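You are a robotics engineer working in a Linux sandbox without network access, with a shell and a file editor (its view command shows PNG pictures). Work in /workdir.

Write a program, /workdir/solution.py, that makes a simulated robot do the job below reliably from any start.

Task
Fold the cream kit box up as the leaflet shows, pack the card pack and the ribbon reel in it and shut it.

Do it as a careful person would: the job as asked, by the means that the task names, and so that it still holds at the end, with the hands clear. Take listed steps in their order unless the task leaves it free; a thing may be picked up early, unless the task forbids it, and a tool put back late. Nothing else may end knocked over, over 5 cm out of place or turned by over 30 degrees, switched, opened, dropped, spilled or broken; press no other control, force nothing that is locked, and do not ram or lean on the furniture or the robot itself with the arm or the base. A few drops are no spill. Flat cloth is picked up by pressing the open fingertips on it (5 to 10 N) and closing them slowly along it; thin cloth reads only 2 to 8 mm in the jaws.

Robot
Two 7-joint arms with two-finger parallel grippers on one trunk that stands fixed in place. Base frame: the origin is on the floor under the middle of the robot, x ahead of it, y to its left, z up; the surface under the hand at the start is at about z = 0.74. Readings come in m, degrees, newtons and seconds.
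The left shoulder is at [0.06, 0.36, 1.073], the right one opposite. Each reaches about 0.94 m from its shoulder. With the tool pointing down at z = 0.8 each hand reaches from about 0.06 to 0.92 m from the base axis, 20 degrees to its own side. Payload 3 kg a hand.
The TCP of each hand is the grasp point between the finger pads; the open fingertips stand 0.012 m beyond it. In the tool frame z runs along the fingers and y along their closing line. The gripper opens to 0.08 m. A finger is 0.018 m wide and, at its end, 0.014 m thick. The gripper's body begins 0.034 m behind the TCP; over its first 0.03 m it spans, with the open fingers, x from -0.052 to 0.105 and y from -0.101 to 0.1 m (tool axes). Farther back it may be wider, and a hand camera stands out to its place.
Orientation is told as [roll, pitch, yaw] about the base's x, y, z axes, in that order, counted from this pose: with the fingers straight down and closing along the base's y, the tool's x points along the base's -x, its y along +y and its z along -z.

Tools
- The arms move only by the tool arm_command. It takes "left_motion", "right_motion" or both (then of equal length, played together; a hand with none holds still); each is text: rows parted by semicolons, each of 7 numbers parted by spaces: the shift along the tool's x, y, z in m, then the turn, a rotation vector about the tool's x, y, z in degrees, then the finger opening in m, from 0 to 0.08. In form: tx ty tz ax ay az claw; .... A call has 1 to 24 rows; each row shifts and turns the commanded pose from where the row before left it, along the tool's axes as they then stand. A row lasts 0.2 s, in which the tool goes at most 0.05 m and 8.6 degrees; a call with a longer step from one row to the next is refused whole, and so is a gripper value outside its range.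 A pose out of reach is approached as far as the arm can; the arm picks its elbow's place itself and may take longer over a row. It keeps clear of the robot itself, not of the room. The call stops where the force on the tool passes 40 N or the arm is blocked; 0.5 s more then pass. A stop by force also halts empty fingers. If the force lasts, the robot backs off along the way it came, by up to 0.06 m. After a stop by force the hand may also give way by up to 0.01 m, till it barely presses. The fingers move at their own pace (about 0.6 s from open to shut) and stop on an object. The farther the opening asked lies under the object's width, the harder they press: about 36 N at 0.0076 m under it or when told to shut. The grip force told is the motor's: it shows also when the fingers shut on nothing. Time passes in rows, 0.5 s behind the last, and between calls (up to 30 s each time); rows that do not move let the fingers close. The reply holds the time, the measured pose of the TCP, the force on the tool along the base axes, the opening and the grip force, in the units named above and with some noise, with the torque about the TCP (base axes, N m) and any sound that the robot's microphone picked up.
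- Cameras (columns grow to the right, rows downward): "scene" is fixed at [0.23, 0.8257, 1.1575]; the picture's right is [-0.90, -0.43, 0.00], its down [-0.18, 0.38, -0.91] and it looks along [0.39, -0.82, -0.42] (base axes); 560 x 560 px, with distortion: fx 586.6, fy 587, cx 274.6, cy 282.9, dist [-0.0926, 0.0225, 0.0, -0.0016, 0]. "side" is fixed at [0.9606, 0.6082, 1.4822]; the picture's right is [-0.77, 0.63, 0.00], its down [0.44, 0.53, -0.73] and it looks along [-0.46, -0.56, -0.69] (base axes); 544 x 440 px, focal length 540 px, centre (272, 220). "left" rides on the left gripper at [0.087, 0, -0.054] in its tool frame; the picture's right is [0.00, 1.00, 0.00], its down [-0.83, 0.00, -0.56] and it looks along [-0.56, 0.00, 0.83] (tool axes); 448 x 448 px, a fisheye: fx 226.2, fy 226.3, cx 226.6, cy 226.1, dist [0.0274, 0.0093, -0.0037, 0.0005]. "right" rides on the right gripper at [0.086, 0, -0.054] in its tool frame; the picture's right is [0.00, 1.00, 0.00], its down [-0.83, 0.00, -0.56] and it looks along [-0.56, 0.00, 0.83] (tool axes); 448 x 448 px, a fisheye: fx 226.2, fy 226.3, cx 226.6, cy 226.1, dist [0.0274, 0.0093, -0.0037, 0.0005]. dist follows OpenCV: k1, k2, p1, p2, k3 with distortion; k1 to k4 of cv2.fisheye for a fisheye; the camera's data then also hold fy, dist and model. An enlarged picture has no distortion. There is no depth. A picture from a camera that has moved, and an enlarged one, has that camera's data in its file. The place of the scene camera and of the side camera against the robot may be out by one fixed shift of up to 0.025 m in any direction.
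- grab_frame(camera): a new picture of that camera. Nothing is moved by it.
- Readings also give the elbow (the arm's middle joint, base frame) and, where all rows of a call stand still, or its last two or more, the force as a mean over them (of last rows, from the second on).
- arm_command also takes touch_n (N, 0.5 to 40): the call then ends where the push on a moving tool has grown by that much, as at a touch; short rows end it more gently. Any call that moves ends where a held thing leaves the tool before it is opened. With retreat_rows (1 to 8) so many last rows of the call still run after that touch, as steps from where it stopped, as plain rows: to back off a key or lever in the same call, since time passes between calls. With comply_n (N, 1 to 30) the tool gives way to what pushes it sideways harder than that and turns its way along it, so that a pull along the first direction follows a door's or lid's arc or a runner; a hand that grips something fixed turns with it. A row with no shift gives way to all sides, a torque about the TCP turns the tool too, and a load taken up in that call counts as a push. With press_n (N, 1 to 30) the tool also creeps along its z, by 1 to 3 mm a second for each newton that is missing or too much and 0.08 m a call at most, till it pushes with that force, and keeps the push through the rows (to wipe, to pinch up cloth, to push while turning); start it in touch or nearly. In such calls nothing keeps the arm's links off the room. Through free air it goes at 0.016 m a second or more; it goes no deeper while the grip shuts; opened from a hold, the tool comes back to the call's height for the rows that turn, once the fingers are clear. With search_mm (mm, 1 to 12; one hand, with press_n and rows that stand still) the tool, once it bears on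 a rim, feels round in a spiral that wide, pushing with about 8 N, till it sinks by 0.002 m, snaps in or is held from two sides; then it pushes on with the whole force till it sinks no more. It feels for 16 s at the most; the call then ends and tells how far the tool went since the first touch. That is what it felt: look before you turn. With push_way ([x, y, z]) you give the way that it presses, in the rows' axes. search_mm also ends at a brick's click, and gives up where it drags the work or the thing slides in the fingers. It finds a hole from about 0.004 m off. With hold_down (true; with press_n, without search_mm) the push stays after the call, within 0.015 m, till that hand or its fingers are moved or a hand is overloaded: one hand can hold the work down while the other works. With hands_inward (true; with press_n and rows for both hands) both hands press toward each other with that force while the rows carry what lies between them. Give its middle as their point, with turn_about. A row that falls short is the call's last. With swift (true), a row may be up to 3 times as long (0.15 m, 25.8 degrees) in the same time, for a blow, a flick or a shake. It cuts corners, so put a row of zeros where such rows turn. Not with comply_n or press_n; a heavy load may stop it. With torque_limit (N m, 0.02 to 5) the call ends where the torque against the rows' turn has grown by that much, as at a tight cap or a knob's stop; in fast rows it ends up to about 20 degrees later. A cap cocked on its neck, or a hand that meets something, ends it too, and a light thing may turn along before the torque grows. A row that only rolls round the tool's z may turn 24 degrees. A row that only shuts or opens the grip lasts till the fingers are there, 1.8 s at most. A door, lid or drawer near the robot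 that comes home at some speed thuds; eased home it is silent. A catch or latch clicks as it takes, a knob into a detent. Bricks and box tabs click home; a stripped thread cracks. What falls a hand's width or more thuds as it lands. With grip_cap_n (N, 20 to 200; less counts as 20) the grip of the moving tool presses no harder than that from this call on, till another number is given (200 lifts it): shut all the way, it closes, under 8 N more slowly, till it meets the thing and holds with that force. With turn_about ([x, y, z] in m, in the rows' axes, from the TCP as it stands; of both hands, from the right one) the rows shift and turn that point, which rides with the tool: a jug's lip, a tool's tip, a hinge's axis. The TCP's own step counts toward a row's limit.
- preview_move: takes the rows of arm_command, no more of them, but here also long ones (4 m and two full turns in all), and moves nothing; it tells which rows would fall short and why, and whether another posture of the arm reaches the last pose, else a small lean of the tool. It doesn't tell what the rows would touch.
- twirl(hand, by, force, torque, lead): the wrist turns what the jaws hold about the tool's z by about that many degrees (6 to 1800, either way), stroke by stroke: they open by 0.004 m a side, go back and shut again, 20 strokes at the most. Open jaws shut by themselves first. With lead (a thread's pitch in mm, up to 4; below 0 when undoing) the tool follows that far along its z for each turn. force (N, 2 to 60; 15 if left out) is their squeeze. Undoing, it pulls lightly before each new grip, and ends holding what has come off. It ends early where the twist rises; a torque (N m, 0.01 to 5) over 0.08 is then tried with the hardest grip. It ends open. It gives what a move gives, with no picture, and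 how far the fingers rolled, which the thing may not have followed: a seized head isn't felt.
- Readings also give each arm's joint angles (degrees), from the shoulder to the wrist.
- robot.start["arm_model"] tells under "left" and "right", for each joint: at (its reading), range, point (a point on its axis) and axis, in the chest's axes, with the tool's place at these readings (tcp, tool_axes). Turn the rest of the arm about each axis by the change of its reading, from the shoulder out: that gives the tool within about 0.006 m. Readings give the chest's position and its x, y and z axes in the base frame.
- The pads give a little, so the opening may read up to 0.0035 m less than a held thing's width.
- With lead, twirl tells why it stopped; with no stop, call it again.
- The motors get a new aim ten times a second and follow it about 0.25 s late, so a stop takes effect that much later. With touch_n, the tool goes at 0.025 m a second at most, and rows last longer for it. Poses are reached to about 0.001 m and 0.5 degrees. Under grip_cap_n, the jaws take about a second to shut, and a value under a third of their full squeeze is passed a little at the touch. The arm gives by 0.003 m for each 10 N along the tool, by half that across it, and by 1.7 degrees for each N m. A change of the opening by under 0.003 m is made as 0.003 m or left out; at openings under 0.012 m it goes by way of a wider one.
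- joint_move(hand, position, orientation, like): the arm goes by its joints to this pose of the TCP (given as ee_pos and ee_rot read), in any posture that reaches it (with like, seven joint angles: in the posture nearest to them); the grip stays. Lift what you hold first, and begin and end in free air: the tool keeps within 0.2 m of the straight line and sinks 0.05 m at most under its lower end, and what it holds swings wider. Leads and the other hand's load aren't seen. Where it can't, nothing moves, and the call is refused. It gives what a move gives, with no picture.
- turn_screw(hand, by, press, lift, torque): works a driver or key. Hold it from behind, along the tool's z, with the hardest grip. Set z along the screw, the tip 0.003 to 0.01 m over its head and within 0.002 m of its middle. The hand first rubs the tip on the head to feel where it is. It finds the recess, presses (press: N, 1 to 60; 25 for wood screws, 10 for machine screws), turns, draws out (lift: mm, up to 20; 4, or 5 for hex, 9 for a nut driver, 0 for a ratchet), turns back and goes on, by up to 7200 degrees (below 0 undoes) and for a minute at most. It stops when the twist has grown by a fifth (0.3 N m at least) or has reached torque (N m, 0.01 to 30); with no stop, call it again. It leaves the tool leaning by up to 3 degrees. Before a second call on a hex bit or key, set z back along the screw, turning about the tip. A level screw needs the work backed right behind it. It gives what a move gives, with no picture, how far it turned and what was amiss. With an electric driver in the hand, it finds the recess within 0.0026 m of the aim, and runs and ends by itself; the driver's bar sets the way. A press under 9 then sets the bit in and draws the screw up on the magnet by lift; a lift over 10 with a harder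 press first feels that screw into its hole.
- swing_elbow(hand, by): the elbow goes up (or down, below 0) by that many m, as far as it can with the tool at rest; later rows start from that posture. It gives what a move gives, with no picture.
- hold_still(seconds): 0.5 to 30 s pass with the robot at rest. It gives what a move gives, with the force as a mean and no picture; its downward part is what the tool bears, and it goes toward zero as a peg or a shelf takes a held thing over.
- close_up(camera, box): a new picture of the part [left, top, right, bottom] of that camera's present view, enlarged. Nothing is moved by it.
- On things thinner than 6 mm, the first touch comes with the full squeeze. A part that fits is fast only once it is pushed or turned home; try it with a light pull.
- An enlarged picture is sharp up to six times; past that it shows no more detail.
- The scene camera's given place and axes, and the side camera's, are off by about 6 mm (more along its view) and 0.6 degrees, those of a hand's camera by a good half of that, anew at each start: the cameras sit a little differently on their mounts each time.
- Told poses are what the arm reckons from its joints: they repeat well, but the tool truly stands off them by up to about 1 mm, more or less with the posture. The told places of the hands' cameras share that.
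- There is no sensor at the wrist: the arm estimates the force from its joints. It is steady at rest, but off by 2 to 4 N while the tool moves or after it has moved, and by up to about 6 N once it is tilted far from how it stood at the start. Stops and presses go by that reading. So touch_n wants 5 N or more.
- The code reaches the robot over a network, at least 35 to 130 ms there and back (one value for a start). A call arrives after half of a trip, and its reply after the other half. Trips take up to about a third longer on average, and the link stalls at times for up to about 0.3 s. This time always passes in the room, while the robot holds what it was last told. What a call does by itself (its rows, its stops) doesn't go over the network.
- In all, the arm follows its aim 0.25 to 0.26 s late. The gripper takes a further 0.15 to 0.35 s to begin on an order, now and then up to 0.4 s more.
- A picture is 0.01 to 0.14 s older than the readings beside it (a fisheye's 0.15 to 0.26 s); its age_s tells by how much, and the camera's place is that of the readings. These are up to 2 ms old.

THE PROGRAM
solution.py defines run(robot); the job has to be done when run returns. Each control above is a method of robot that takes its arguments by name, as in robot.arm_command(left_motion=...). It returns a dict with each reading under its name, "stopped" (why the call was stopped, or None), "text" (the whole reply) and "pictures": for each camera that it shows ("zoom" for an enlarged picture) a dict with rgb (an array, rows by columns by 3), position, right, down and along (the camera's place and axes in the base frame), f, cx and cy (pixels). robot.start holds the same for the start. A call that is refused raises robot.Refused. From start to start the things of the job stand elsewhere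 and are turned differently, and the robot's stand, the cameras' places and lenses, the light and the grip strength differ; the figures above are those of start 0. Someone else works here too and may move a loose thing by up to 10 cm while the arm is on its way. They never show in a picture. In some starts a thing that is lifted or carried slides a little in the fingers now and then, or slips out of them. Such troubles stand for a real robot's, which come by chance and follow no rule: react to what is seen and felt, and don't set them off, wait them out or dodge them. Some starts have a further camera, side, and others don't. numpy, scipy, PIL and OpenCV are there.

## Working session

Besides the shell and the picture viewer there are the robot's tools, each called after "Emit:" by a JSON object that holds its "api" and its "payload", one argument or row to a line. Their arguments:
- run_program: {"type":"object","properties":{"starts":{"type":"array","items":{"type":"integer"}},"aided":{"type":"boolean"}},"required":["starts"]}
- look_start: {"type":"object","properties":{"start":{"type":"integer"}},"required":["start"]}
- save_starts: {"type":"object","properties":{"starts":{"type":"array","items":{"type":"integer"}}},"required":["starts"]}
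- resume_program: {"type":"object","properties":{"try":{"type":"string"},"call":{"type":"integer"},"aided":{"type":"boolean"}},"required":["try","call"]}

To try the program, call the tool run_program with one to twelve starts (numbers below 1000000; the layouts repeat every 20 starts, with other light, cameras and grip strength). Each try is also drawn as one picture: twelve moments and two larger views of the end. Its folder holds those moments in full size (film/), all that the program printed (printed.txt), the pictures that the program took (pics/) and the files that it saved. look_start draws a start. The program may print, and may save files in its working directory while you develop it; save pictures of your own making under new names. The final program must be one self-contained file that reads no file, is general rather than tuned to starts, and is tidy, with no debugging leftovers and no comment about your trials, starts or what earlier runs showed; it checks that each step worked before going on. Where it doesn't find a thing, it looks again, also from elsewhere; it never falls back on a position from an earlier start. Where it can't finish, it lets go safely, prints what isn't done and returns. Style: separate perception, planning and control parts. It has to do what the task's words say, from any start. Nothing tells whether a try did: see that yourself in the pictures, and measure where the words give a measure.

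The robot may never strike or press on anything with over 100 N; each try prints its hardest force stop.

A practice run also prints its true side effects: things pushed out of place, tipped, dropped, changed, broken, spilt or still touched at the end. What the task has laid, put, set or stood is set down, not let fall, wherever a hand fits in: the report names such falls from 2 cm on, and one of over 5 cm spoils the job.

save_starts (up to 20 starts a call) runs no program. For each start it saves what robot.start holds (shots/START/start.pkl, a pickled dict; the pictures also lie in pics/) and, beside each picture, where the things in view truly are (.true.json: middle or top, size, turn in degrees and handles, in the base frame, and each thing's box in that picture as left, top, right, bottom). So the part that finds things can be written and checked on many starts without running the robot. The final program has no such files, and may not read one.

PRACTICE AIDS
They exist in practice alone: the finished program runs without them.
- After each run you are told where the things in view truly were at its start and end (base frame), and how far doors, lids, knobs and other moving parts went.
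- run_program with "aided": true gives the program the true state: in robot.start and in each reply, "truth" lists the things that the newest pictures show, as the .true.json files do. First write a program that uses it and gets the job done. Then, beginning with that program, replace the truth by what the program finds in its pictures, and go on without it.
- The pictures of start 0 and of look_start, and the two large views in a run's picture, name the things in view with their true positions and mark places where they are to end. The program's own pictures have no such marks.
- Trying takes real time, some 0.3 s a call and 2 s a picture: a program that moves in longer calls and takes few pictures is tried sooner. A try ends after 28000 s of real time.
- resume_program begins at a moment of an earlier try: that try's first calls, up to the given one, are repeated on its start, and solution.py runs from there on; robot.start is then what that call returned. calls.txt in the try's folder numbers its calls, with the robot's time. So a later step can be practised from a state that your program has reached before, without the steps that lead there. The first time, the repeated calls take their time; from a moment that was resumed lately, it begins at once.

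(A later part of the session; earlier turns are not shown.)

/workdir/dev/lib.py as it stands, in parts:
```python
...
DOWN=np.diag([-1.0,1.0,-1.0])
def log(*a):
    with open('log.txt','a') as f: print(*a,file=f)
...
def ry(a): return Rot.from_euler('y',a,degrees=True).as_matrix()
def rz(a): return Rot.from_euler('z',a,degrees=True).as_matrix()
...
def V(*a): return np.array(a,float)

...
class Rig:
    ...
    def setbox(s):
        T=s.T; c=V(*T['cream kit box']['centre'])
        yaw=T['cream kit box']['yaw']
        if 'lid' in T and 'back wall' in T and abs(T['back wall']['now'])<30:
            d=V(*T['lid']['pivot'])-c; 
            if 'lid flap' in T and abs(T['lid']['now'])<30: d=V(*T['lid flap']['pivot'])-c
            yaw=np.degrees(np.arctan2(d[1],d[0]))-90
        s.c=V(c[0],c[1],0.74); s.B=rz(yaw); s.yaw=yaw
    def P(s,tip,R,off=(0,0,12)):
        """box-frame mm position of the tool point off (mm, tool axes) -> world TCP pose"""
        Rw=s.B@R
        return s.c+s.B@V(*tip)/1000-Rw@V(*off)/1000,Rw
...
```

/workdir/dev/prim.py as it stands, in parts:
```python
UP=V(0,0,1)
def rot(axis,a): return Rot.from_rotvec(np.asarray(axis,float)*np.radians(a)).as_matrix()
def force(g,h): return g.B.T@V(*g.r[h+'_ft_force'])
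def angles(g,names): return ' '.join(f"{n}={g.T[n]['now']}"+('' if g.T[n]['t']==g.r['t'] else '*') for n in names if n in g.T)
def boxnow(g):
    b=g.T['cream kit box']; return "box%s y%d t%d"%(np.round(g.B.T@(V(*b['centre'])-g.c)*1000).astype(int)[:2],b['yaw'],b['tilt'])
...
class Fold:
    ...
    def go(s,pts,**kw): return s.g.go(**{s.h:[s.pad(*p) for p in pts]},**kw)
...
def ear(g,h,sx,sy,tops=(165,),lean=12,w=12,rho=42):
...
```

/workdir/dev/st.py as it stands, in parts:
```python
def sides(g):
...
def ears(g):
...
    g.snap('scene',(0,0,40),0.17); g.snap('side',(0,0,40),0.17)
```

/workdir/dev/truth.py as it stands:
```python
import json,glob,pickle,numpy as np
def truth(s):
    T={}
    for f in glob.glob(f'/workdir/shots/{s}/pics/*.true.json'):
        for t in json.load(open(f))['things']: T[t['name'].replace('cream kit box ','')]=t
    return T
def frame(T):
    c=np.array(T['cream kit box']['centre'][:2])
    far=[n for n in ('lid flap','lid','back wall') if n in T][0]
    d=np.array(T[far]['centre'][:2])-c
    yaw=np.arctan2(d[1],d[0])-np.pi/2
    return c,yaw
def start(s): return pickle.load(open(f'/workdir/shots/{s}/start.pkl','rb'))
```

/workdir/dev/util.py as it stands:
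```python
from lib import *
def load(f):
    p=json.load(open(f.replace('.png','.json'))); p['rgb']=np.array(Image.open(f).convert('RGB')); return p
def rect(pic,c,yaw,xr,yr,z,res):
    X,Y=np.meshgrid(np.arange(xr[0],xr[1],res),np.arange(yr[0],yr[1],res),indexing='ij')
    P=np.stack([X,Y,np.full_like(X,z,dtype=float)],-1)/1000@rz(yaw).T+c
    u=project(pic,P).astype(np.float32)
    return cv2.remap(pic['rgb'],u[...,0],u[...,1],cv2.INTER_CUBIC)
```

View /workdir/dev/m.png

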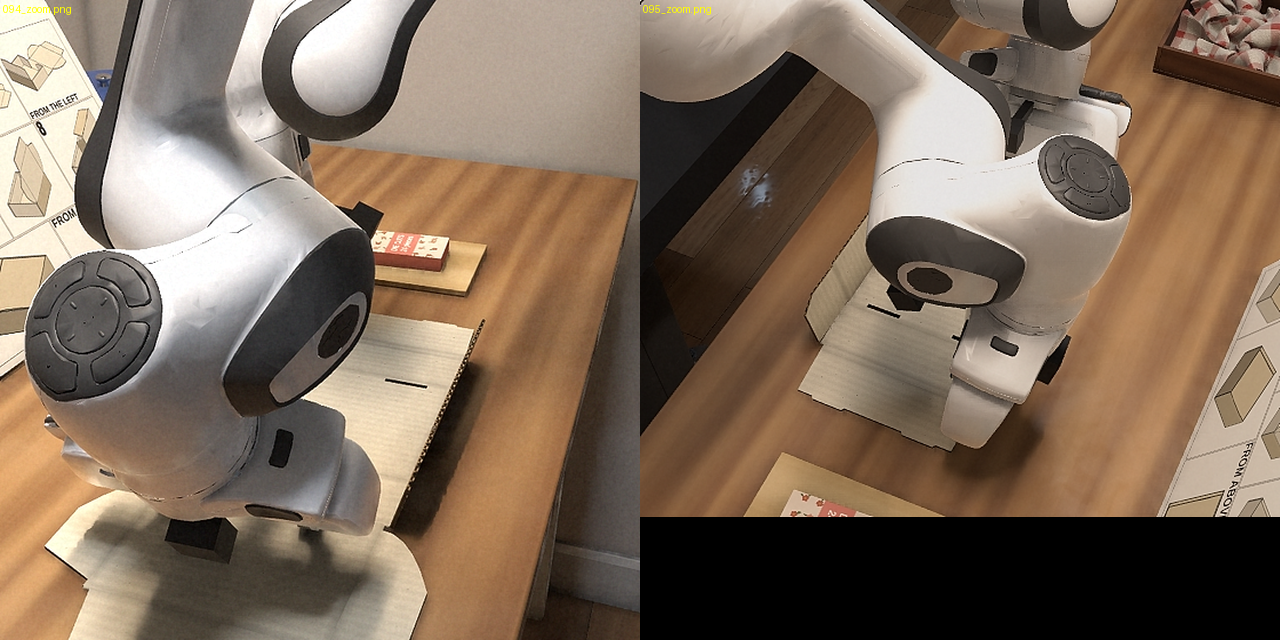

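```bash
cd /workdir; ls dev; cat dev/lib.py dev/prim.py dev/st.py dev/e10.py; cat dev/mk.sh dev/last.sh 2>/dev/null || (cat mk.sh last.sh)
```

```text
clear.py
dry.py
e1.py
e10.py
e2.py
e3.py
e4.py
e5.py
e6.py
e7.py
e8.py
e9.py
last.sh
lib.py
m.png
m2.png
m_left.png
m_right.png
m_scene.png
mk.sh
model.py
mont.py
prim.py
st.py
truth.py
util.py
import numpy as np, json, pickle
import cv2
from scipy.spatial.transform import Rotation as Rot
from PIL import Image
np.set_printoptions(precision=1, suppress=True, linewidth=200)
DOWN=np.diag([-1.0,1.0,-1.0])
def log(*a):
    with open('log.txt','a') as f: print(*a,file=f)
def rx(a): return Rot.from_euler('x',a,degrees=True).as_matrix()
def ry(a): return Rot.from_euler('y',a,degrees=True).as_matrix()
def rz(a): return Rot.from_euler('z',a,degrees=True).as_matrix()
def rpy(r): return Rot.from_euler('xyz',r,degrees=True).as_matrix()@DOWN
def V(*a): return np.array(a,float)

def project(pic,P):
    d=np.asarray(P,float)-np.asarray(pic['position'])
    x,y,z=d@np.asarray(pic['right']),d@np.asarray(pic['down']),d@np.asarray(pic['along'])
    k=pic.get('dist'); m=pic.get('model')
    if m=='fisheye':
        r=np.hypot(x,y)+1e-12; th=np.arctan2(r,z); t2=th*th
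        s=th*(1+t2*(k[0]+t2*(k[1]+t2*(k[2]+t2*k[3]))))/r
        u,v=x*s,y*s
    else:
        u,v=x/z,y/z
        if k is not None:
            r2=u*u+v*v; g=1+r2*(k[0]+r2*(k[1]+r2*k[4]))
            u,v=u*g+2*k[2]*u*v+k[3]*(r2+2*u*u),v*g+k[2]*(r2+2*v*v)+2*k[3]*u*v
    return np.stack([pic['f']*u+pic['cx'],pic.get('fy',pic['f'])*v+pic['cy']],-1)

CAMS={'scene': {'position': [0.2848, 0.6844, 1.2127], 'right': [-0.9326, -0.361, 0.0], 'down': [-0.1733, 0.4478, -0.8772], 'along': [0.3167, -0.818, -0.4801], 'f': 549.1, 'cx': 274.6, 'cy': 282.9, 'fy': 549.5, 'dist': [-0.0926, 0.0225, 0.0, -0.0016, 0], 'model': 'radial'}, 'side': {'position': [0.7597, -0.496, 1.494], 'right': [0.9059, 0.4235, 0.0], 'down': [0.3399, -0.7271, -0.5964], 'along': [-0.2526, 0.5403, -0.8027], 'f': 508.5, 'cx': 272.0, 'cy': 220.0}}
class Rig:
    def __init__(s,robot):
        s.robot=robot; s.r=robot.start; s.cmd={}; s.gap={}
        for h in ('left','right'):
            s.sync(h); s.gap[h]=min(0.08,round(s.r[h+'_finger_gap'],3))
            if s.gap[h]<0.002: s.gap[h]=0
        s.c=np.zeros(3); s.B=np.eye(3); s.T={}; s.n=0
        s.note(s.r)
    def note(s,r):
        for t in r.get('truth',[]): s.T[t['name'].replace('cream kit box ','')]=dict(t,t=r.get('t'))
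    def meas(s,h): return V(*s.r[h+'_ee_pos']),rpy(s.r[h+'_ee_rot'])
    def sync(s,h): s.cmd[h]=s.meas(h)
    def setbox(s):
        T=s.T; c=V(*T['cream kit box']['centre'])
        yaw=T['cream kit box']['yaw']
        if 'lid' in T and 'back wall' in T and abs(T['back wall']['now'])<30:
            d=V(*T['lid']['pivot'])-c; 
            if 'lid flap' in T and abs(T['lid']['now'])<30: d=V(*T['lid flap']['pivot'])-c
            yaw=np.degrees(np.arctan2(d[1],d[0]))-90
        s.c=V(c[0],c[1],0.74); s.B=rz(yaw); s.yaw=yaw
    def P(s,tip,R,off=(0,0,12)):
        """box-frame mm position of the tool point off (mm, tool axes) -> world TCP pose"""
        Rw=s.B@R
        return s.c+s.B@V(*tip)/1000-Rw@V(*off)/1000,Rw
    def where(s,h,off=(0,0,12)):
        p,R=s.meas(h); return s.B.T@(p+R@V(*off)/1000-s.c)*1000
    def go(s,left=None,right=None,step=0.04,turn=8.0,tail=0,**kw):
        """paths: lists of (pos,R[,gap]); equal length if both"""
        paths={h:([p] if isinstance(p,tuple) else p) for h,p in (('left',left),('right',right)) if p is not None}
        n=len(next(iter(paths.values()))); s.last=list(paths)
        cur={h:s.cmd[h] for h in paths}; rows={h:[] for h in paths}; poses={h:[] for h in paths}
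        gap=dict(s.gap)
        for i in range(n):
            k=1
            for h,p in paths.items():
                k=max(k,int(np.ceil(np.linalg.norm(p[i][0]-cur[h][0])/step-1e-6)),int(np.ceil(np.degrees(Rot.from_matrix(cur[h][1].T@p[i][1]).magnitude())/turn-1e-6)))
            for h,p in paths.items():
                p0,R0=cur[h]; w=Rot.from_matrix(R0.T@p[i][1]).as_rotvec(); a,A=p0,R0
                g0=gap[h]
                if len(p[i])>2: gap[h]=p[i][2]
                for j in range(1,k+1):
                    b=p0+(p[i][0]-p0)*j/k; Bm=R0@Rot.from_rotvec(w*j/k).as_matrix()
                    rows[h].append(list(A.T@(b-a))+list(np.degrees(w/k))+[gap[h]]); poses[h].append((b,Bm)); a,A=b,Bm
                cur[h]=(a,A)
        for h in paths:
            for _ in range(tail): rows[h].append([0]*6+[gap[h]]); poses[h].append(cur[h])
        m=len(next(iter(rows.values())))
        for i in range(0,m,24):
            a={h+'_motion':';'.join(' '.join(f'{v:.6f}' for v in r) for r in rows[h][i:i+24]) for h in paths}
            s.r=s.robot.arm_command(**a,**kw); s.note(s.r); s.n+=1
            for h in paths: s.cmd[h]=poses[h][min(m,i+24)-1]; s.gap[h]=rows[h][min(m,i+24)-1][6]
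            extra=[l for l in s.r['text'].split('\n') if not l.startswith(('t:','left_','right_','chest','left joints','right joints','stops so far'))]
            if extra and not s.r['stopped']: log('   !',' / '.join(extra)[-130:])
            if s.r['stopped'] and 'touch_n' not in kw or 'out of reach' in s.r['text']:
                log('ABORT',s.r['stopped'],s.r['left_joint angles'],s.r['right_joint angles']); s.show('abort',hands=['left','right']); s.snap('scene',(0,0,100),0.25); s.snap('side',(0,0,100),0.25); raise SystemExit
            if s.r['stopped'] or 'press_n' in kw or 'out of reach' in s.r['text']:
                for h in paths: s.sync(h)
                if s.r['stopped']: log('   stopped',s.r['stopped'][:70]); return False
        return True
    def rest(s,h):
        s.go(**{h:s.cmd[h]},tail=1); s.sync(h)
    def hold(s,h,tip,R,n=15,gap=0.0):
        s.go(**{h:g_(s,tip,R,10)+(gap,)},tail=1); s.sync(h)
        s.go(**{h:g_(s,tip,R,1.5)},step=0.005)
        s.go(**{h:[s.cmd[h]]*6},press_n=n,hold_down=True,push_way=list(s.cmd[h][1].T@V(0,0,-1)))
    def show(s,tag,parts=(),hands=None):
        o=f"{tag:10s} #{s.n} t={s.r['t']:.0f}"
        for h in hands or s.last:
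            p,R=s.meas(h)
            o+=f" {h[0].upper()} {s.where(h)} e{s.B.T@(p-s.cmd[h][0])*1000} F{s.B.T@V(*s.r[h+'_ft_force'])}"
        b=s.T.get('cream kit box')
        if b: o+=" box%s y%d t%d"%(np.round(s.B.T@(V(*b['centre'])-s.c)*1000).astype(int),b['yaw'],b['tilt'])
        for n in parts:
            if n in s.T: o+=f" | {n}={s.T[n]['now']}"+('' if s.T[n]['t']==s.r['t'] else '(old)')
        log(o)
    def snap(s,cam='scene',centre=(0,0,20),half=0.12):
        pic=CAMS[cam]
        c=s.c+s.B@V(*centre)/1000
        u=project(pic,c); w=pic['f']*half/np.linalg.norm(c-np.asarray(pic['position']))
        r=s.robot.close_up(camera=cam,box=[int(u[0]-w),int(u[1]-w),int(u[0]+w),int(u[1]+w)]); s.n+=1
        return r

def g_(s,tip,R,dz): return s.P(V(*tip)+V(0,0,dz),R)
UP=V(0,0,1)
def rot(axis,a): return Rot.from_rotvec(np.asarray(axis,float)*np.radians(a)).as_matrix()
def force(g,h): return g.B.T@V(*g.r[h+'_ft_force'])
def angles(g,names): return ' '.join(f"{n}={g.T[n]['now']}"+('' if g.T[n]['t']==g.r['t'] else '*') for n in names if n in g.T)
def boxnow(g):
    b=g.T['cream kit box']; return "box%s y%d t%d"%(np.round(g.B.T@(V(*b['centre'])-g.c)*1000).astype(int)[:2],b['yaw'],b['tilt'])
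def hold(g,h,tip,R,n=28,gap=0.08):
    low=9*abs(R[2,0])+(gap*500+14)*abs(R[2,1]); tip=V(tip[0],tip[1],(tip[2] if len(tip)>2 else 3)+low)
    g.go(**{h:[g.P(tip+V(0,0,15),R)+(gap,)]})
    g.go(**{h:g.P(tip+V(0,0,2),R)},step=0.007,tail=2); F0=force(g,h)
    way=list(g.cmd[h][1].T@V(0,0,-1)); p,Rw=g.cmd[h]
    sh=V(0.06,0.36 if h=='left' else -0.36,p[2])-p; sh*=0.0035*n/28/np.linalg.norm(sh)
    g.go(**{h:[(p+sh*min(1,max(0,k-1)/4),Rw) for k in range(9)]},press_n=n,hold_down=True,push_way=way)
    log(f'hold {h} {g.where(h)} F{force(g,h)-F0} tare{F0}',boxnow(g))
def release(g,h,dz=70):
    g.sync(h); p,R=g.cmd[h]; g.go(**{h:[(p+V(0,0,0.012),R),(p+V(0,0,dz/1000),R)]},tail=1); g.sync(h)
class Fold:
    def __init__(s,g,h,name,hinge,out,yaw,r,tilt=3.2,watch=(),lean=0):
        s.g,s.h,s.name,s.r=g,h,name,r; s.o=V(*hinge,0); s.out=V(*out,0); s.watch=[name,*watch]
        R0=rot(s.out,lean)@rz(yaw)@DOWN; s.off=(0,40*np.sign(R0[:,1]@s.out),12); s.R=rot(np.cross(UP,s.out),tilt)@R0
    def pad(s,u,z): return s.g.P(s.o+s.out*u+UP*z,s.R,s.off)+(0.08,)
    def go(s,pts,**kw): return s.g.go(**{s.h:[s.pad(*p) for p in pts]},**kw)
    def state(s):
        w=s.g.where(s.h,s.off)-s.o; F=force(s.g,s.h); return V(w@s.out,w[2]),V(F@s.out,F[2])
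    def show(s,tag):
        w,F=s.state(); M=(F[0]*(w[1]-1.5)-F[1]*w[0])/1000
        log(f"{tag:7s} #{s.g.n} uz={w} F{F} M={M:.2f} {angles(s.g,s.watch)} {boxnow(s.g)}")
    def arc(s,th,r):
        t=np.radians(th); return V(r*np.cos(t)+1.5*np.sin(t),1.5+r*np.sin(t)-1.5*np.cos(t))
    def lift(s,N=9,stops=(10,22,40),above=70,th0=0):
        r=s.r; log('--- lift',s.name)
        s.go([(r+7,above),(r+7,15)] if above else [(r+7,15)],tail=1)
        c=V(r+3,0.0); s.go([c],step=0.01,tail=2); s.show('down'); w0,F0=s.state()
        for i in range(10 if hasattr(s.g.robot,"twirl") else 1):
            w,F=s.state()
            if F[0]-F0[0]>N: break
            c=c+V(-2 if i else -3.5,-1.0*(F[0]-F0[0]>1.5 or i==1)*(F[1]<4))
            s.go([c],tail=2)
        s.show('in'); w,F=s.state(); o=w-s.arc(th0,r); d=c-w; t0=th0
        for t1 in stops:
            s.go([o+s.arc(t,r)+d for t in np.linspace(t0,t1,6)[1:]],tail=2); s.show(f'up {t1}'); t0=t1
            w,F=s.state(); t=np.radians(t1); rad=V(np.cos(t),np.sin(t))
            d=d+V(1,0.5)*np.clip((F@rad-N*(1-(t1/70 if th0 else 0)))*0.4,-2,2)
        s.go([(r+5,w[1])],step=0.01,tail=1); s.show('rel')
    def sweep(s,tops=(165,),above=None,rr=None):
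        r=s.r; rr=rr or r-11; log('--- sweep',s.name)
        if above: s.go([(r+7,above)])
        s.go([(r+7,15),(r+5,4)],step=0.02,tail=1)
        s.go([s.arc(t,r)-V(0,max(0,9-(t-10)*0.1)) for t in range(14,61,4)],step=0.01,tail=2); s.show('60')
        s.go([(r*0.28,rr),(1.5,rr)],step=0.01,tail=2); s.show('90')
        for t1 in tops:
            s.go([s.arc(t,rr) for t in np.linspace(90,t1,8)],step=0.01,tail=2); s.show(f'o{t1}')
            s.go([s.arc(t,rr) for t in np.linspace(t1,90,6)]+[(r-10,rr)],step=0.02,tail=2); s.show('rel')
        s.go([(r-10,90)])


def ear(g,h,sx,sy,tops=(165,),lean=12,w=12,rho=42):
    name=('left ' if sx<0 else 'right ')+('front' if sy<0 else 'back')+' ear'; side=('left' if sx<0 else 'right')+' side'
    L=ry(sx*lean); R=L@rz(0 if sx>0 else 180)@DOWN
    def B(al,ww=w):
        t=np.radians(al); c,s=np.cos(t),np.sin(t); hh=9*abs(c)+14*abs(s)+1.5
        a,b=rho*s-hh*c,rho*c+hh*s
        if al<0: a,b=-10.5+al*0.7,rho
        return g.P(V(sx*86.5,sy*63.3,1.5)+L@V(-sx*a,sy*b,ww),R)+(0.0,)
    def show(tag): log(f"{tag:7s} #{g.n} F{force(g,h)} {angles(g,[name,side])} {boxnow(g)}")
    log('--- ear',name)
    if sx<0: g.go(**{h:g.P((0,sy*110,90),rz(90 if h=='right' else -90)@DOWN)+(0.0,)})
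    g.go(**{h:[B(-14,75),B(-14,w+2)]},step=0.02)
    g.go(**{h:[B(a) for a in range(0,41,10)]},tail=2); show('40')
    g.go(**{h:[B(a) for a in range(50,91,10)]},tail=2); show('90')
    for t in tops:
        g.go(**{h:[B(a) for a in np.linspace(100,t,7)]},tail=2); show(f'{t}')
        g.go(**{h:[B(a) for a in np.linspace(t,60,7)]},tail=2); show('rel')
    g.go(**{h:B(60,75)})
def sides(g):
    RL=rx(-37)@rz(90)@DOWN
    g.go(left=g.P((0,140,120),RL)+(0.08,),right=g.P((60,-120,160),rz(90)@DOWN)+(0.08,))
    hold(g,'left',(0,47),RL,30); g.show('h1'); g.setbox()
    for sx,name in ((1,'right side'),(-1,'left side')):
        f=Fold(g,'right',name,(sx*86.5,-53),(sx,0),90,53); f.lift(N=11,stops=(7,14,20,25)); g.setbox()
        f.lift(N=7,stops=(16,30,44,60),above=0,th0=4)
        f.go([(58,65)]); g.go(right=g.P((0 if sx>0 else -100,-95,65),f.R)); g.setbox()
    release(g,'left',20); g.setbox()
    hold(g,'left',(0,155),RL,30); g.show('h3'); g.setbox()
    Fold(g,'right','left side',(-86.5,40),(-1,0),90,53,watch=['left front ear']).sweep((155,),70); g.show('sweepL')
    g.setbox()
    Fold(g,'right','right side',(86.5,40),(1,0),90,53,watch=['right front ear']).sweep((155,),90); g.show('sweepR')
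    g.setbox()
def ears(g):
    ear(g,'right',1,-1,(140,155,165,175)); g.setbox(); g.show('earRF')
    ear(g,'right',-1,-1,(168,)); g.setbox(); g.show('earLF')
    g.snap('scene',(0,0,40),0.17); g.snap('side',(0,0,40),0.17)
def run(robot):
    g=Rig(robot); g.setbox(); g.n=68
    ears(g)
#!/bin/bash
cat /workdir/dev/lib.py /workdir/dev/prim.py /workdir/dev/st.py "$@" > /workdir/solution.py
#!/bin/bash
cd /workdir; d=$(ls -d runs/* | sort -V | tail -1); echo $d; cat $d/log.txt; tail -n 12 $d/printed.txt | cut -c1-300; python3 dev/mont.py dev/m.png ${1:-4} ${2:-450} $d/pics/*_zoom.png
```

```bash
cd /workdir; ls; cat dev/model.py; cat dev/dry.py; cat dev/clear.py
```

```text
dev
pics
runs
shots
solution.py
start0
from util import *
import truth as TR
S0=TR.start(16); AM=S0['arm_model']; CH=V(0,0,1.073)
def fk(h,q,AM=AM):
    m=AM[h]; R=np.eye(3); t=np.zeros(3); Ts=[]; ax=[]; pt=[]
    for i in range(7):
        a=V(*m['axis'][i]); a/=np.linalg.norm(a); p=V(*m['point'][i])
        ax.append(R@a); pt.append(R@p+t+CH)
        Ri=Rot.from_rotvec(a*np.radians(q[i]-m['at'][i])).as_matrix()
        t=t+R@(p-Ri@p); R=R@Ri
    return R@V(*m['tcp'])+t+CH, R@np.array(m['tool_axes']).T, np.array(pt), np.array(ax)
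def ik(h,q,p,R,it=60):
    q=np.array(q,float); lo,hi=np.array(AM[h]['range']).T
    for _ in range(it):
        c,C,pt,ax=fk(h,q)
        e=np.r_[p-c,0.3*Rot.from_matrix(R@C.T).as_rotvec()]
        if np.linalg.norm(e)<1e-4: break
        e*=min(1,0.04/np.linalg.norm(e))
        J=np.vstack([np.cross(ax,c-pt).T,0.3*ax.T])
        q=np.clip(q+np.degrees(J.T@np.linalg.solve(J@J.T+1e-5*np.eye(6),e)),lo,hi)
    return q,np.linalg.norm(e)
def caps(h,q):
    c,C,pt,ax=fk(h,q); sg=1 if h=='right' else -1
    w=pt[4]; f=ax[4]*sg; a6=-sg*ax[5]; z=C[:,2]; j7=c-z*0.207
    o=np.cross(f,a6)
    return [('upper',pt[1],pt[2],0.06),('elbow',pt[3]-ax[3]*0.06,pt[3]+ax[3]*0.06,0.06),
      ('fore',w-f*0.31,w-f*0.21,0.06),('fore2',w-f*0.2-a6*0.08,w-f*0.0-a6*0.085,0.03),
      ('w6',w-a6*0.065,w+a6*0.01,0.052),('w6b',w,j7,0.045),('l7',j7-z*0.035,j7+z*0.06,0.046)]
def segd(a,b,c,d):
    t=np.linspace(0,1,25)[:,None]; A=a+(b-a)*t; B=c+(d-c)*t
    return np.linalg.norm(A[:,None]-B[None],axis=2).min()
def armdist(ql,qr):
    return sorted((round(1000*(segd(a[1],a[2],b[1],b[2])-a[3]-b[3])),a[0],b[0]) for a in caps('left',ql) for b in caps('right',qr))[:2]
def boxc(x,y,z): return np.array([[a,b,c] for a in x for b in y for c in z],float)
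CAMR=np.array([[-0.83,0,-0.56],[0,1,0],[-0.56,0,0.83]])
def hand_parts(gap):
    g=gap*500
    P={'bar':np.vstack([boxc((-20,20),(-95,95),(-34,)),boxc((-28,28),(-101,101),(-45,-90))]),
       'block':boxc((-52,-32),(-20,20),(-84,-44)),
       'cam':boxc((-13,13),(-13,13),(-26,0))@CAMR+V(87,0,-54),
       'pilot':boxc((-40,40),(0,95),(-135,-100))}
    for s in (1,-1):
        P['f%d'%s]=np.vstack([boxc((-9,9),(s*g,s*(g+14)),(12,-6)),boxc((-10,10),(s*(g+12),s*(g+26)),(-34,))])
    return P
def overlay(pic,h,q,gap,im,pose=None):
    c,C,_,_=fk(h,q)
    if pose: c,C=pose
    for n,p in hand_parts(gap).items():
        u=project(pic,p/1000@C.T+c)
        cv2.polylines(im,[cv2.convexHull((u*16).astype(np.int32))],True,(0,255,0),1,cv2.LINE_AA,4)
    if q is not None:
      sp=np.random.default_rng(0).normal(size=(400,3)); sp/=np.linalg.norm(sp,axis=1)[:,None]
      for n,a,b,r in caps(h,q):
        P=np.vstack([a+sp*r,b+sp*r])
        if ((P-pic['position'])@pic['along']).min()<0.1: continue
        cv2.polylines(im,[cv2.convexHull((project(pic,P)*16).astype(np.int32))],True,(255,0,0),1,cv2.LINE_AA,4)

def sym(h): return h+[(-x,y) for x,y in h[::-1]]
PANELS={
 'base':(None,None,None,sym([(86.5,-66.5),(86.5,66.5)])),
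 'front':('base',(0,-66.5),(-1,0),sym([(86.5,-66.5),(88,-73),(88,-119.5)])),
 'top':('front',(0,-119.5),(-1,0),sym([(84,-119.5),(84,-126.5)])),
 'inner':('top',(0,-126.5),(-1,0),sym([(83.7,-126.5),(81,-177.5),(65.5,-177.5),(63.5,-180.5),(31.5,-180.5),(29.5,-177.5)])),
 'back':('base',(0,66.5),(1,0),sym([(86.5,66.5),(86.5,119.6)])),
 'lid':('back',(0,119.6),(1,0),sym([(82.5,119.6),(82.5,242.7)])),
 'flap':('lid',(0,242.7),(1,0),sym([(77,242.7),(65.3,287)]))}
for n,s in (('L',-1),('R',1)):
    f=lambda h:[(s*x,y) for x,y in h]
    PANELS['side'+n]=('base',(s*86.5,0),(0,-s),f([(86.5,-63.5),(139.5,-63.5),(139.5,63.5),(86.5,63.5)]))
    PANELS['earF'+n]=('side'+n,(0,-63.3),(-1,0),f([(89.5,-63.5),(137.3,-63.5),(137.3,-103),(128,-123),(89.5,-123)]))
    PANELS['earB'+n]=('side'+n,(0,63.3),(1,0),f([(89.5,63.5),(137.3,63.5),(137.3,103),(128,123),(89.5,123)]))
    PANELS['wing'+n]=('lid',(s*82,0),(0,-s),f([(82.5,125.5),(90.5,127.5),(100,133.5),(108.5,143),(118,158),(126.5,175),(126.5,219),(82.5,236)]))
def ptf(n,ang):
    par,pv,ax,_=PANELS[n]
    if par is None: return np.eye(3),np.zeros(3)
    R0,t0=ptf(par,ang); R=Rot.from_rotvec(V(*ax,0)*np.radians(ang.get(n,0))).as_matrix(); p=V(*pv,1.5)
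    return R0@R,t0+R0@(p-R@p)
def ppoly(n,ang,z=3):
    R,t=ptf(n,ang); P=np.array(PANELS[n][3],float); return np.c_[P,np.full(len(P),z)]@R.T+t
def draw_box(pic,im,c,yaw,ang={},col=(0,0,255)):
    for n in PANELS:
        P=ppoly(n,ang); P=np.vstack([P[i]+(P[(i+1)%len(P)]-P[i])*np.linspace(0,1,8)[:,None] for i in range(len(P))])
        cv2.polylines(im,[(project(pic,P/1000@rz(yaw).T+c)*16).astype(np.int32)],True,col,1,cv2.LINE_AA,4)
def up(p,k):
    p=dict(p); p['rgb']=cv2.resize(p['rgb'],None,fx=k,fy=k,interpolation=cv2.INTER_CUBIC)
    for a in ('f','fy'):
        if a in p: p[a]*=k
    for a in ('cx','cy'): p[a]=(p[a]+0.5)*k-0.5
    return p
"""dry run of solution.py: kinematics and clearances only"""
import sys, os, json
sys.path.insert(0,'/workdir/dev')
from clear import *
class Fake:
    class Refused(Exception): pass
    def __init__(s,start,pose=None):
        s.start=dict(TR.start(start)); T=TR.truth(start)
        if pose is not None:
            c0,y0=TR.frame(T); c0=V(*c0,0); Rr=rz(pose[2]-np.degrees(y0)); c1=V(pose[0],pose[1],0)
            for t in T.values():
                if t['name'].startswith('cream'):
                    for k in ('centre','pivot'):
                        if k in t: t[k]=list(Rr@(V(*t[k])-c0)+c1)
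        s.start['truth']=list(T.values())
        s.q={h:np.array(s.start[h+'_joint angles'],float) for h in ('left','right')}
        s.p={h:(V(*s.start[h+'_ee_pos']),rpy(s.start[h+'_ee_rot']),0.08) for h in s.q}
        for h in s.q: s.q[h],_=track(h,s.q[h],*s.p[h][:2])
        s.t=0; s.reset()
    def reset(s): s.hh=(999,); s.aa=(999,); s.err=0; s.lim=(999,)
    def reply(s):
        r={'t':s.t,'stopped':None,'text':''}
        for h in s.q:
            p,R,g=s.p[h]; r[h+'_ee_pos']=list(p); r[h+'_ee_rot']=list(Rot.from_matrix(R@DOWN).as_euler('xyz',degrees=True))
            r[h+'_ft_force']=[0,0,0]; r[h+'_ft_torque']=[0,0,0]; r[h+'_finger_gap']=g; r[h+'_joint angles']=list(s.q[h]); r[h+'_gripper_force']=0
        return r
    def arm_command(s,left_motion=None,right_motion=None,**kw):
        M={h:[[float(v) for v in r.split()] for r in m.split(';')] for h,m in (('left',left_motion),('right',right_motion)) if m}
        n=len(next(iter(M.values()))); assert n<=24
        for i in range(n):
            for h,m in M.items():
                p,R,g=s.p[h]; r=m[i]
                s.p[h]=(p+R@V(*r[:3]),R@Rot.from_rotvec(r[3:6],degrees=True).as_matrix(),r[6])
                s.q[h],e=track(h,s.q[h],*s.p[h][:2]); s.err=max(s.err,e)
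                lo,hi=np.array(AM[h]['range']).T; d=np.minimum(s.q[h]-lo,hi-s.q[h]); s.lim=min(s.lim,(round(d.min()),h[0],int(d.argmin())+1))
            s.t+=0.2
            if i%3==2 or i==n-1:
                if np.linalg.norm(s.p['left'][0]-s.p['right'][0])<0.3: s.hh=min(s.hh,hand_hand(s.p['left'],s.p['right']))
                s.aa=min(s.aa,arms(s.q['left'],s.q['right'],s.p['left'],s.p['right']))
        s.t+=0.5
        return s.reply()
    def hold_still(s,seconds): s.t+=seconds; return s.reply()
    def close_up(s,**k): return s.reply()
    def grab_frame(s,**k): return s.reply()
if __name__=='__main__':
    pose=[float(v) for v in sys.argv[2:5]] or None
    F=Fake(int(sys.argv[1]),pose); G={}
    exec(open('/workdir/solution.py').read(),G)
    G['log']=lambda *a:None
    def show(s,tag,*a,**k):
        print(f'{tag:12s} t={F.t:.0f} hands{F.hh} arms{F.aa} lim{F.lim} err{F.err*1000:.0f}',*([np.round(F.q['left']),np.round(F.q['right'])] if os.environ.get('Q') else [])); F.reset()
    G['Rig'].show=show; G['Rig'].snap=lambda *a,**k:None
    G['angles']=lambda *a:''
    G['run'](F)
from model import *
from scipy.spatial import ConvexHull
from functools import lru_cache
def hull(P,d=7):
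    H=ConvexHull(P); eq=np.unique(np.round(H.equations,4),axis=0); pts=[P[H.vertices]]
    for s in H.simplices:
        a,b,c=P[s]; n=max(1,int(max(np.linalg.norm(b-a),np.linalg.norm(c-a),np.linalg.norm(c-b))/d))
        pts.append(np.array([a+(b-a)*i/n+(c-a)*j/n for i in range(n+1) for j in range(n+1-i)]))
    pts=np.vstack(pts); _,i=np.unique(np.round(pts/d*1.2),axis=0,return_index=True)
    return eq,np.vstack([P[H.vertices],pts[i]])
@lru_cache(None)
def parts(h,g):
    s=1 if h=='left' else -1
    P={'bar':np.vstack([boxc((-18,18),(-97,97),(-34,)),boxc((-20,20),(-102,102),(-42,-90)),boxc((-32,32),(-20,20),(-92,-100)),boxc((-10,10),(-s*102,),(-120,))]),
       'block':boxc((-52,-32),(-20,20),(-84,-44)),
       'cam':boxc((-13,13),(-13,13),(-26,0))@CAMR+V(87,0,-54),
       'stalk':np.vstack([boxc((85,92),(-5,5),(-62,-72)),boxc((20,27),(-5,5),(-95,-105))]),
       'pilot':np.vstack([boxc((-30,30),(s*88,),(-120,-102)),boxc((-42,42),(-30,30),(-150,-102))])}
    for t in (1,-1):
        P['f%d'%t]=np.vstack([boxc((-9,9),(t*g,t*(g+14)),(12,-6)),boxc((-10,10),(t*(g+12),t*(g+26)),(-34,))])
    return {n:hull(p,7 if n[0]!='f' else 5) for n,p in P.items()}
def sd(eq,p): return (p@eq[:,:3].T+eq[:,3]).max(1)
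def hand_hand(L,R):
    out=[]
    (pl,Rl,gl),(pr,Rr,gr)=L,R
    M=Rl.T@Rr; t=Rl.T@(pr-pl)*1000
    A=parts('left',round(gl*500)); B=parts('right',round(gr*500))
    for b,(eb,qb) in B.items():
        qb=qb@M.T+t
        for a,(ea,qa) in A.items():
            d=sd(ea,qb).min()
            if d<40: d=max(d,sd(eb,(qa-t)@M).min())
            out.append((round(d),a,b))
    return min(out)
def hand_pts(h,H,skip=()):
    p,R,g=H
    return {n:q/1000@R.T+p for n,(e,q) in parts(h,round(g*500)).items() if n[0] not in skip}
def pt_caps(P,C):
    out=[]
    for n,a,b,r in C:
        t=np.clip((P-a)@(b-a)/max((b-a)@(b-a),1e-9),0,1)
        out.append((round(1000*(np.linalg.norm(P-a-t[:,None]*(b-a),axis=1).min()-r)),n))
    return min(out)
@lru_cache(None)
def ppts(n):
    P=np.array(PANELS[n][3],float)
    E=np.vstack([P[i]+(P[(i+1)%len(P)]-P[i])*np.linspace(0,1,2+int(np.linalg.norm(P[(i+1)%len(P)]-P[i])/5))[:,None] for i in range(len(P))])
    G=np.array([(x,y) for x in np.arange(P[:,0].min(),P[:,0].max(),10) for y in np.arange(P[:,1].min(),P[:,1].max(),10) if cv2.pointPolygonTest(P.astype(np.float32),(x,y),False)>0]).reshape(-1,2)
    Q=np.vstack([E,G]); return np.c_[Q,np.full(len(Q),1.5)]
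def hand_card(h,H,c,B,ang,fingers=False):
    p,R,g=H; out=[(99,'','')]
    for n in PANELS:
        Rp,t=ptf(n,ang); Q=ppts(n)@Rp.T+t; Q=Q[Q[:,2]>5]
        if not len(Q): continue
        Q=((Q/1000@B.T+c)-p)@R*1000
        for a,(e,q) in parts(h,round(g*500)).items():
            if a[0]=='f' and not fingers: continue
            out.append((round(sd(e,Q).min()-1.5),a,n))
    for a,P in hand_pts(h,H,'f').items(): out.append((round((P[:,2].min()-0.743)*1000),a,'flat'))
    return min(out)
def arms(ql,qr,L,R):
    cl,cr=caps('left',ql),caps('right',qr)
    o=[min((round(1000*(segd(a[1],a[2],b[1],b[2])-a[3]-b[3])),a[0],b[0]) for a in cl for b in cr)]
    for n,P in hand_pts('left',L,'f').items(): d=pt_caps(P,cr); o.append((d[0],n,d[1]))
    for n,P in hand_pts('right',R,'f').items(): d=pt_caps(P,cl); o.append((d[0],d[1],n))
    return min(o)
def track(h,q,p,R):
    c,C,_,_=fk(h,q); w=Rot.from_matrix(R@C.T).as_rotvec(); n=max(1,int(np.linalg.norm(w)/0.15),int(np.linalg.norm(p-c)/0.04))
    for i in range(1,n+1): q,e=ik(h,q,c+(p-c)*i/n,Rot.from_rotvec(w*i/n).as_matrix()@C)
    return q,e
HOME={'left':[5.,4,0,117,0,59,5],'right':[5.,4,0,117,0,59,5]}
def ik_az(h,p,R,az,q=None,it=80):
    q=np.array(HOME[h] if q is None else q,float); lo,hi=np.array(AM[h]['range']).T
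    want=V(np.cos(np.radians(az)),np.sin(np.radians(az)),0); z=R[:,2]; want=want-z*(want@z); want/=np.linalg.norm(want)
    wt=R.T@want
    c,C,pt,ax=fk(h,q); d=C.T@(pt[4]-c); sg=np.sign(ax[6]@C[:,2])
    q7=q[6]-sg*np.degrees(np.arctan2(d[0]*wt[1]-d[1]*wt[0],d[0]*wt[0]+d[1]*wt[1]))
    q7=(q7+45+180)%360-180-45
    q[6]=q7
    # start with the wrist offset where it is and swing it over
    c,C,pt,ax=fk(h,q)
    for _ in range(it):
        c,C,pt,ax=fk(h,q)
        e=np.r_[p-c,0.3*Rot.from_matrix(R@C.T).as_rotvec()]
        if np.linalg.norm(e)<1e-4: break
        e*=min(1,0.05/np.linalg.norm(e))
        J=np.vstack([np.cross(ax,c-pt).T,0.3*ax.T])[:,:6]
        dq=np.degrees(np.linalg.solve(J.T@J+1e-4*np.eye(6),J.T@e)); q[:6]+=dq*min(1,15/np.abs(dq).max())
    return q,np.linalg.norm(e),round(min((q-lo).min(),(hi-q).min()))
```

```bash
cd /workdir; python3 - <<'E'
import re
s=open('dev/prim.py').read()
i=s.index('def ear(')
s=s[:i]+'''def ear(g,h,sx,sy,tops=(165,),lean=12,w=13,rho=40,tilt=6):
    name=('left ' if sx<0 else 'right ')+('front' if sy<0 else 'back')+' ear'; side=('left' if sx<0 else 'right')+' side'
    L=ry(sx*lean)
    def B(al,ww=w,back=0):
        t=np.radians(al); rad=V(-sx*np.sin(t),sy*np.cos(t),0); nrm=V(-sx*np.cos(t),-sy*np.sin(t),0)
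        yaw=np.degrees(np.arctan2(nrm[1],nrm[0]))
        R=L@rot(np.cross(nrm,UP),tilt)@rz(yaw)@DOWN
        return g.P(V(sx*86.5,sy*63.3,1.5)+L@(rad*rho-nrm*(1.5+back)+UP*ww),R,(-9,0,12))+(0.0,)
    def show(tag): log(f"{tag:7s} #{g.n} F{force(g,h)} {angles(g,[name,side])} {boxnow(g)}")
    log('--- ear',name)
    g.go(**{h:g.P((0,sy*110,100),rz(-90*sy)@DOWN)+(0.0,)})
    g.go(**{h:[B(0,75,12),B(0,w+3,12)]},step=0.02); show('0')
    g.go(**{h:[B(a) for a in range(0,41,8)]},tail=2); show('40')
    g.go(**{h:[B(a) for a in np.linspace(48,90,7)]},tail=2); show('90')
    a0=90
    for t in tops:
        g.go(**{h:[B(a) for a in np.linspace(a0,t,8)]},tail=2); show(f'{t}')
        g.go(**{h:[B(a) for a in np.linspace(t,60,8)]},tail=2); show('rel'); a0=60
    g.go(**{h:B(60,75)})
'''
open('dev/prim.py','w').write(s)
E
cat > dev/e11.py <<'E'
def run(robot):
    g=Rig(robot); g.setbox()
    if g.r['t']<1: sides(g)
    else: g.n=68
    ears(g)
E
dev/mk.sh dev/e11.py; python3 dev/dry.py 16
```

```text
h1           t=8 hands(77, 'cam', 'block') arms(115, 'w6', 'block') lim(27, 'r', 4) err0
h3           t=68 hands(24, 'cam', 'pilot') arms(32, 'w6', 'w6') lim(30, 'r', 4) err0
sweepL       t=82 hands(22, 'cam', 'block') arms(39, 'cam', 'l7') lim(33, 'r', 4) err0
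sweepR       t=96 hands(22, 'cam', 'block') arms(39, 'cam', 'l7') lim(42, 'r', 2) err0
earRF        t=139 hands(41, 'cam', 'bar') arms(95, 'w6', 'w6') lim(41, 'r', 2) err0
earLF        t=157 hands(40, 'cam', 'bar') arms(119, 'cam', 'l7') lim(19, 'r', 4) err0
```

Emit:
{"api": "resume_program", "payload": {
  "try": "017_start16",
  "call": 68,
  "aided": true
}}

```text
start 16: the program ran to its end; ended at 178 s after 22 calls; force stops 0; side effects: kitbox lid is still touched; picture: runs/019_start16/film.png
truly, at the start (base frame, m): cream kit box middle [0.537, 0.017, 0.741], turned 4.0 degrees; card pack middle [0.539, -0.259, 0.756], turned -85.0 degrees; cream kit box inside top [0.536, 0.019, 0.743], turned 4.0 degrees; ribbon reel middle [0.669, -0.255, 0.756], turned -88.0 degrees; cream kit box right back ear middle [0.643, 0.117, 0.741], turned to 0.0 degrees (shut 90.0, open 0.0); cream kit box right lid wing middle [0.625, 0.208, 0.741], turned to 0.0 degrees (shut 90.0, open 0.0); cream kit box right side middle [0.649, 0.025, 0.741], turned to -0.0 degrees (shut 90.0, open 0.0); cream kit box back wall middle [0.53, 0.11, 0.741], turned to -0.0 degrees (shut 90.0, open 0.0); cream kit box lid middle [0.524, 0.198, 0.741], turned to -0.0 degrees (shut 90.0, open 0.0); leaflet middle [0.888, -0.013, 0.873], turned -93.0 degrees; cream kit box right front ear middle [0.656, -0.067, 0.741], turned to -0.0 degrees (shut 90.0, open 0.0); cream kit box lid flap middle [0.519, 0.281, 0.741], turned to 0.0 degrees (shut 90.0, open 0.0); goods board middle [0.609, -0.257, 0.744], turned -88.0 degrees; cream kit box left back ear middle [0.417, 0.102, 0.741], turned to 0.0 degrees (shut 90.0, open 0.0); cream kit box front wall middle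 [0.543, -0.076, 0.741], turned to -0.0 degrees (shut 90.0, open 0.0); cream kit box left lid wing middle [0.423, 0.194, 0.741], turned to 0.0 degrees (shut 90.0, open 0.0)
truly, at the end (base frame, m): cream kit box middle [0.536, 0.021, 0.742], turned 5.0 degrees; card pack middle [0.539, -0.259, 0.756], turned -85.0 degrees; cream kit box inside top [0.536, 0.023, 0.743], turned 5.0 degrees; ribbon reel middle [0.669, -0.255, 0.756], turned -88.0 degrees; cream kit box lid middle [0.522, 0.202, 0.741], turned to 0.1 degrees (shut 90.0, open 0.0); cream kit box left front ear middle [0.471, -0.049, 0.778], turned to 87.5 degrees (shut 90.0, open 0.0); cream kit box back wall middle [0.529, 0.114, 0.741], turned to -0.1 degrees (shut 90.0, open 0.0); cream kit box right lid wing middle [0.623, 0.213, 0.742], turned to 0.3 degrees (shut 90.0, open 0.0); cream kit box lid flap middle [0.515, 0.285, 0.741], turned to 0.1 degrees (shut 90.0, open 0.0); cream kit box left lid wing middle [0.42, 0.196, 0.742], turned to 0.3 degrees (shut 90.0, open 0.0); cream kit box left side middle [0.439, 0.013, 0.766], turned to 65.7 degrees (shut 90.0, open 0.0); cream kit box front wall middle [0.544, -0.072, 0.742], turned to 0.1 degrees (shut 90.0, open 0.0); cream kit box right back ear middle [0.628, 0.121, 0.765], turned to -0.6 degrees (shut 90.0, open 0.0); cream kit box wall top middle [0.546, -0.102, 0.742], turned to -0.0 degrees (shut 90.0, open 0.0); cream kit box left back ear middle [0.432, 0.105, 0.766], turned to -0.5 degrees (shut 90.0, open 0.0); cream kit box inner wall middle [0.549, -0.131, 0.742], turned to -0.0 degrees (shut 90.0, open 0.0)
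truly, parts that move: cream kit box right back ear turns from 90 (shut) to 0 (open) degrees: 0 at the start, -0.6 to 0 on the way, -0.6 at the end; cream kit box right lid wing turns from 90 (shut) to 0 (open) degrees: 0 at the start, 0 to 0.3 on the way, 0.3 at the end; cream kit box right side turns from 90 (shut) to 0 (open) degrees: -0 at the start, -0 to 75 on the way, 61.3 at the end; cream kit box back wall turns from 90 (shut) to 0 (open) degrees: -0 at the start, -0.1 to 0.6 on the way, -0.1 at the end; cream kit box lid turns from 90 (shut) to 0 (open) degrees: -0 at the start, -0 to 0.3 on the way, 0.1 at the end; cream kit box right front ear turns from 90 (shut) to 0 (open) degrees: -0 at the start, -0.7 to 171.9 on the way, 95.4 at the end; cream kit box lid flap turns from 90 (shut) to 0 (open) degrees: 0 at the start, 0 to 0.1 on the way, 0.1 at the end; cream kit box left back ear turns from 90 (shut) to 0 (open) degrees: 0 at the start, -0.6 to 0 on the way, -0.5 at the end
```

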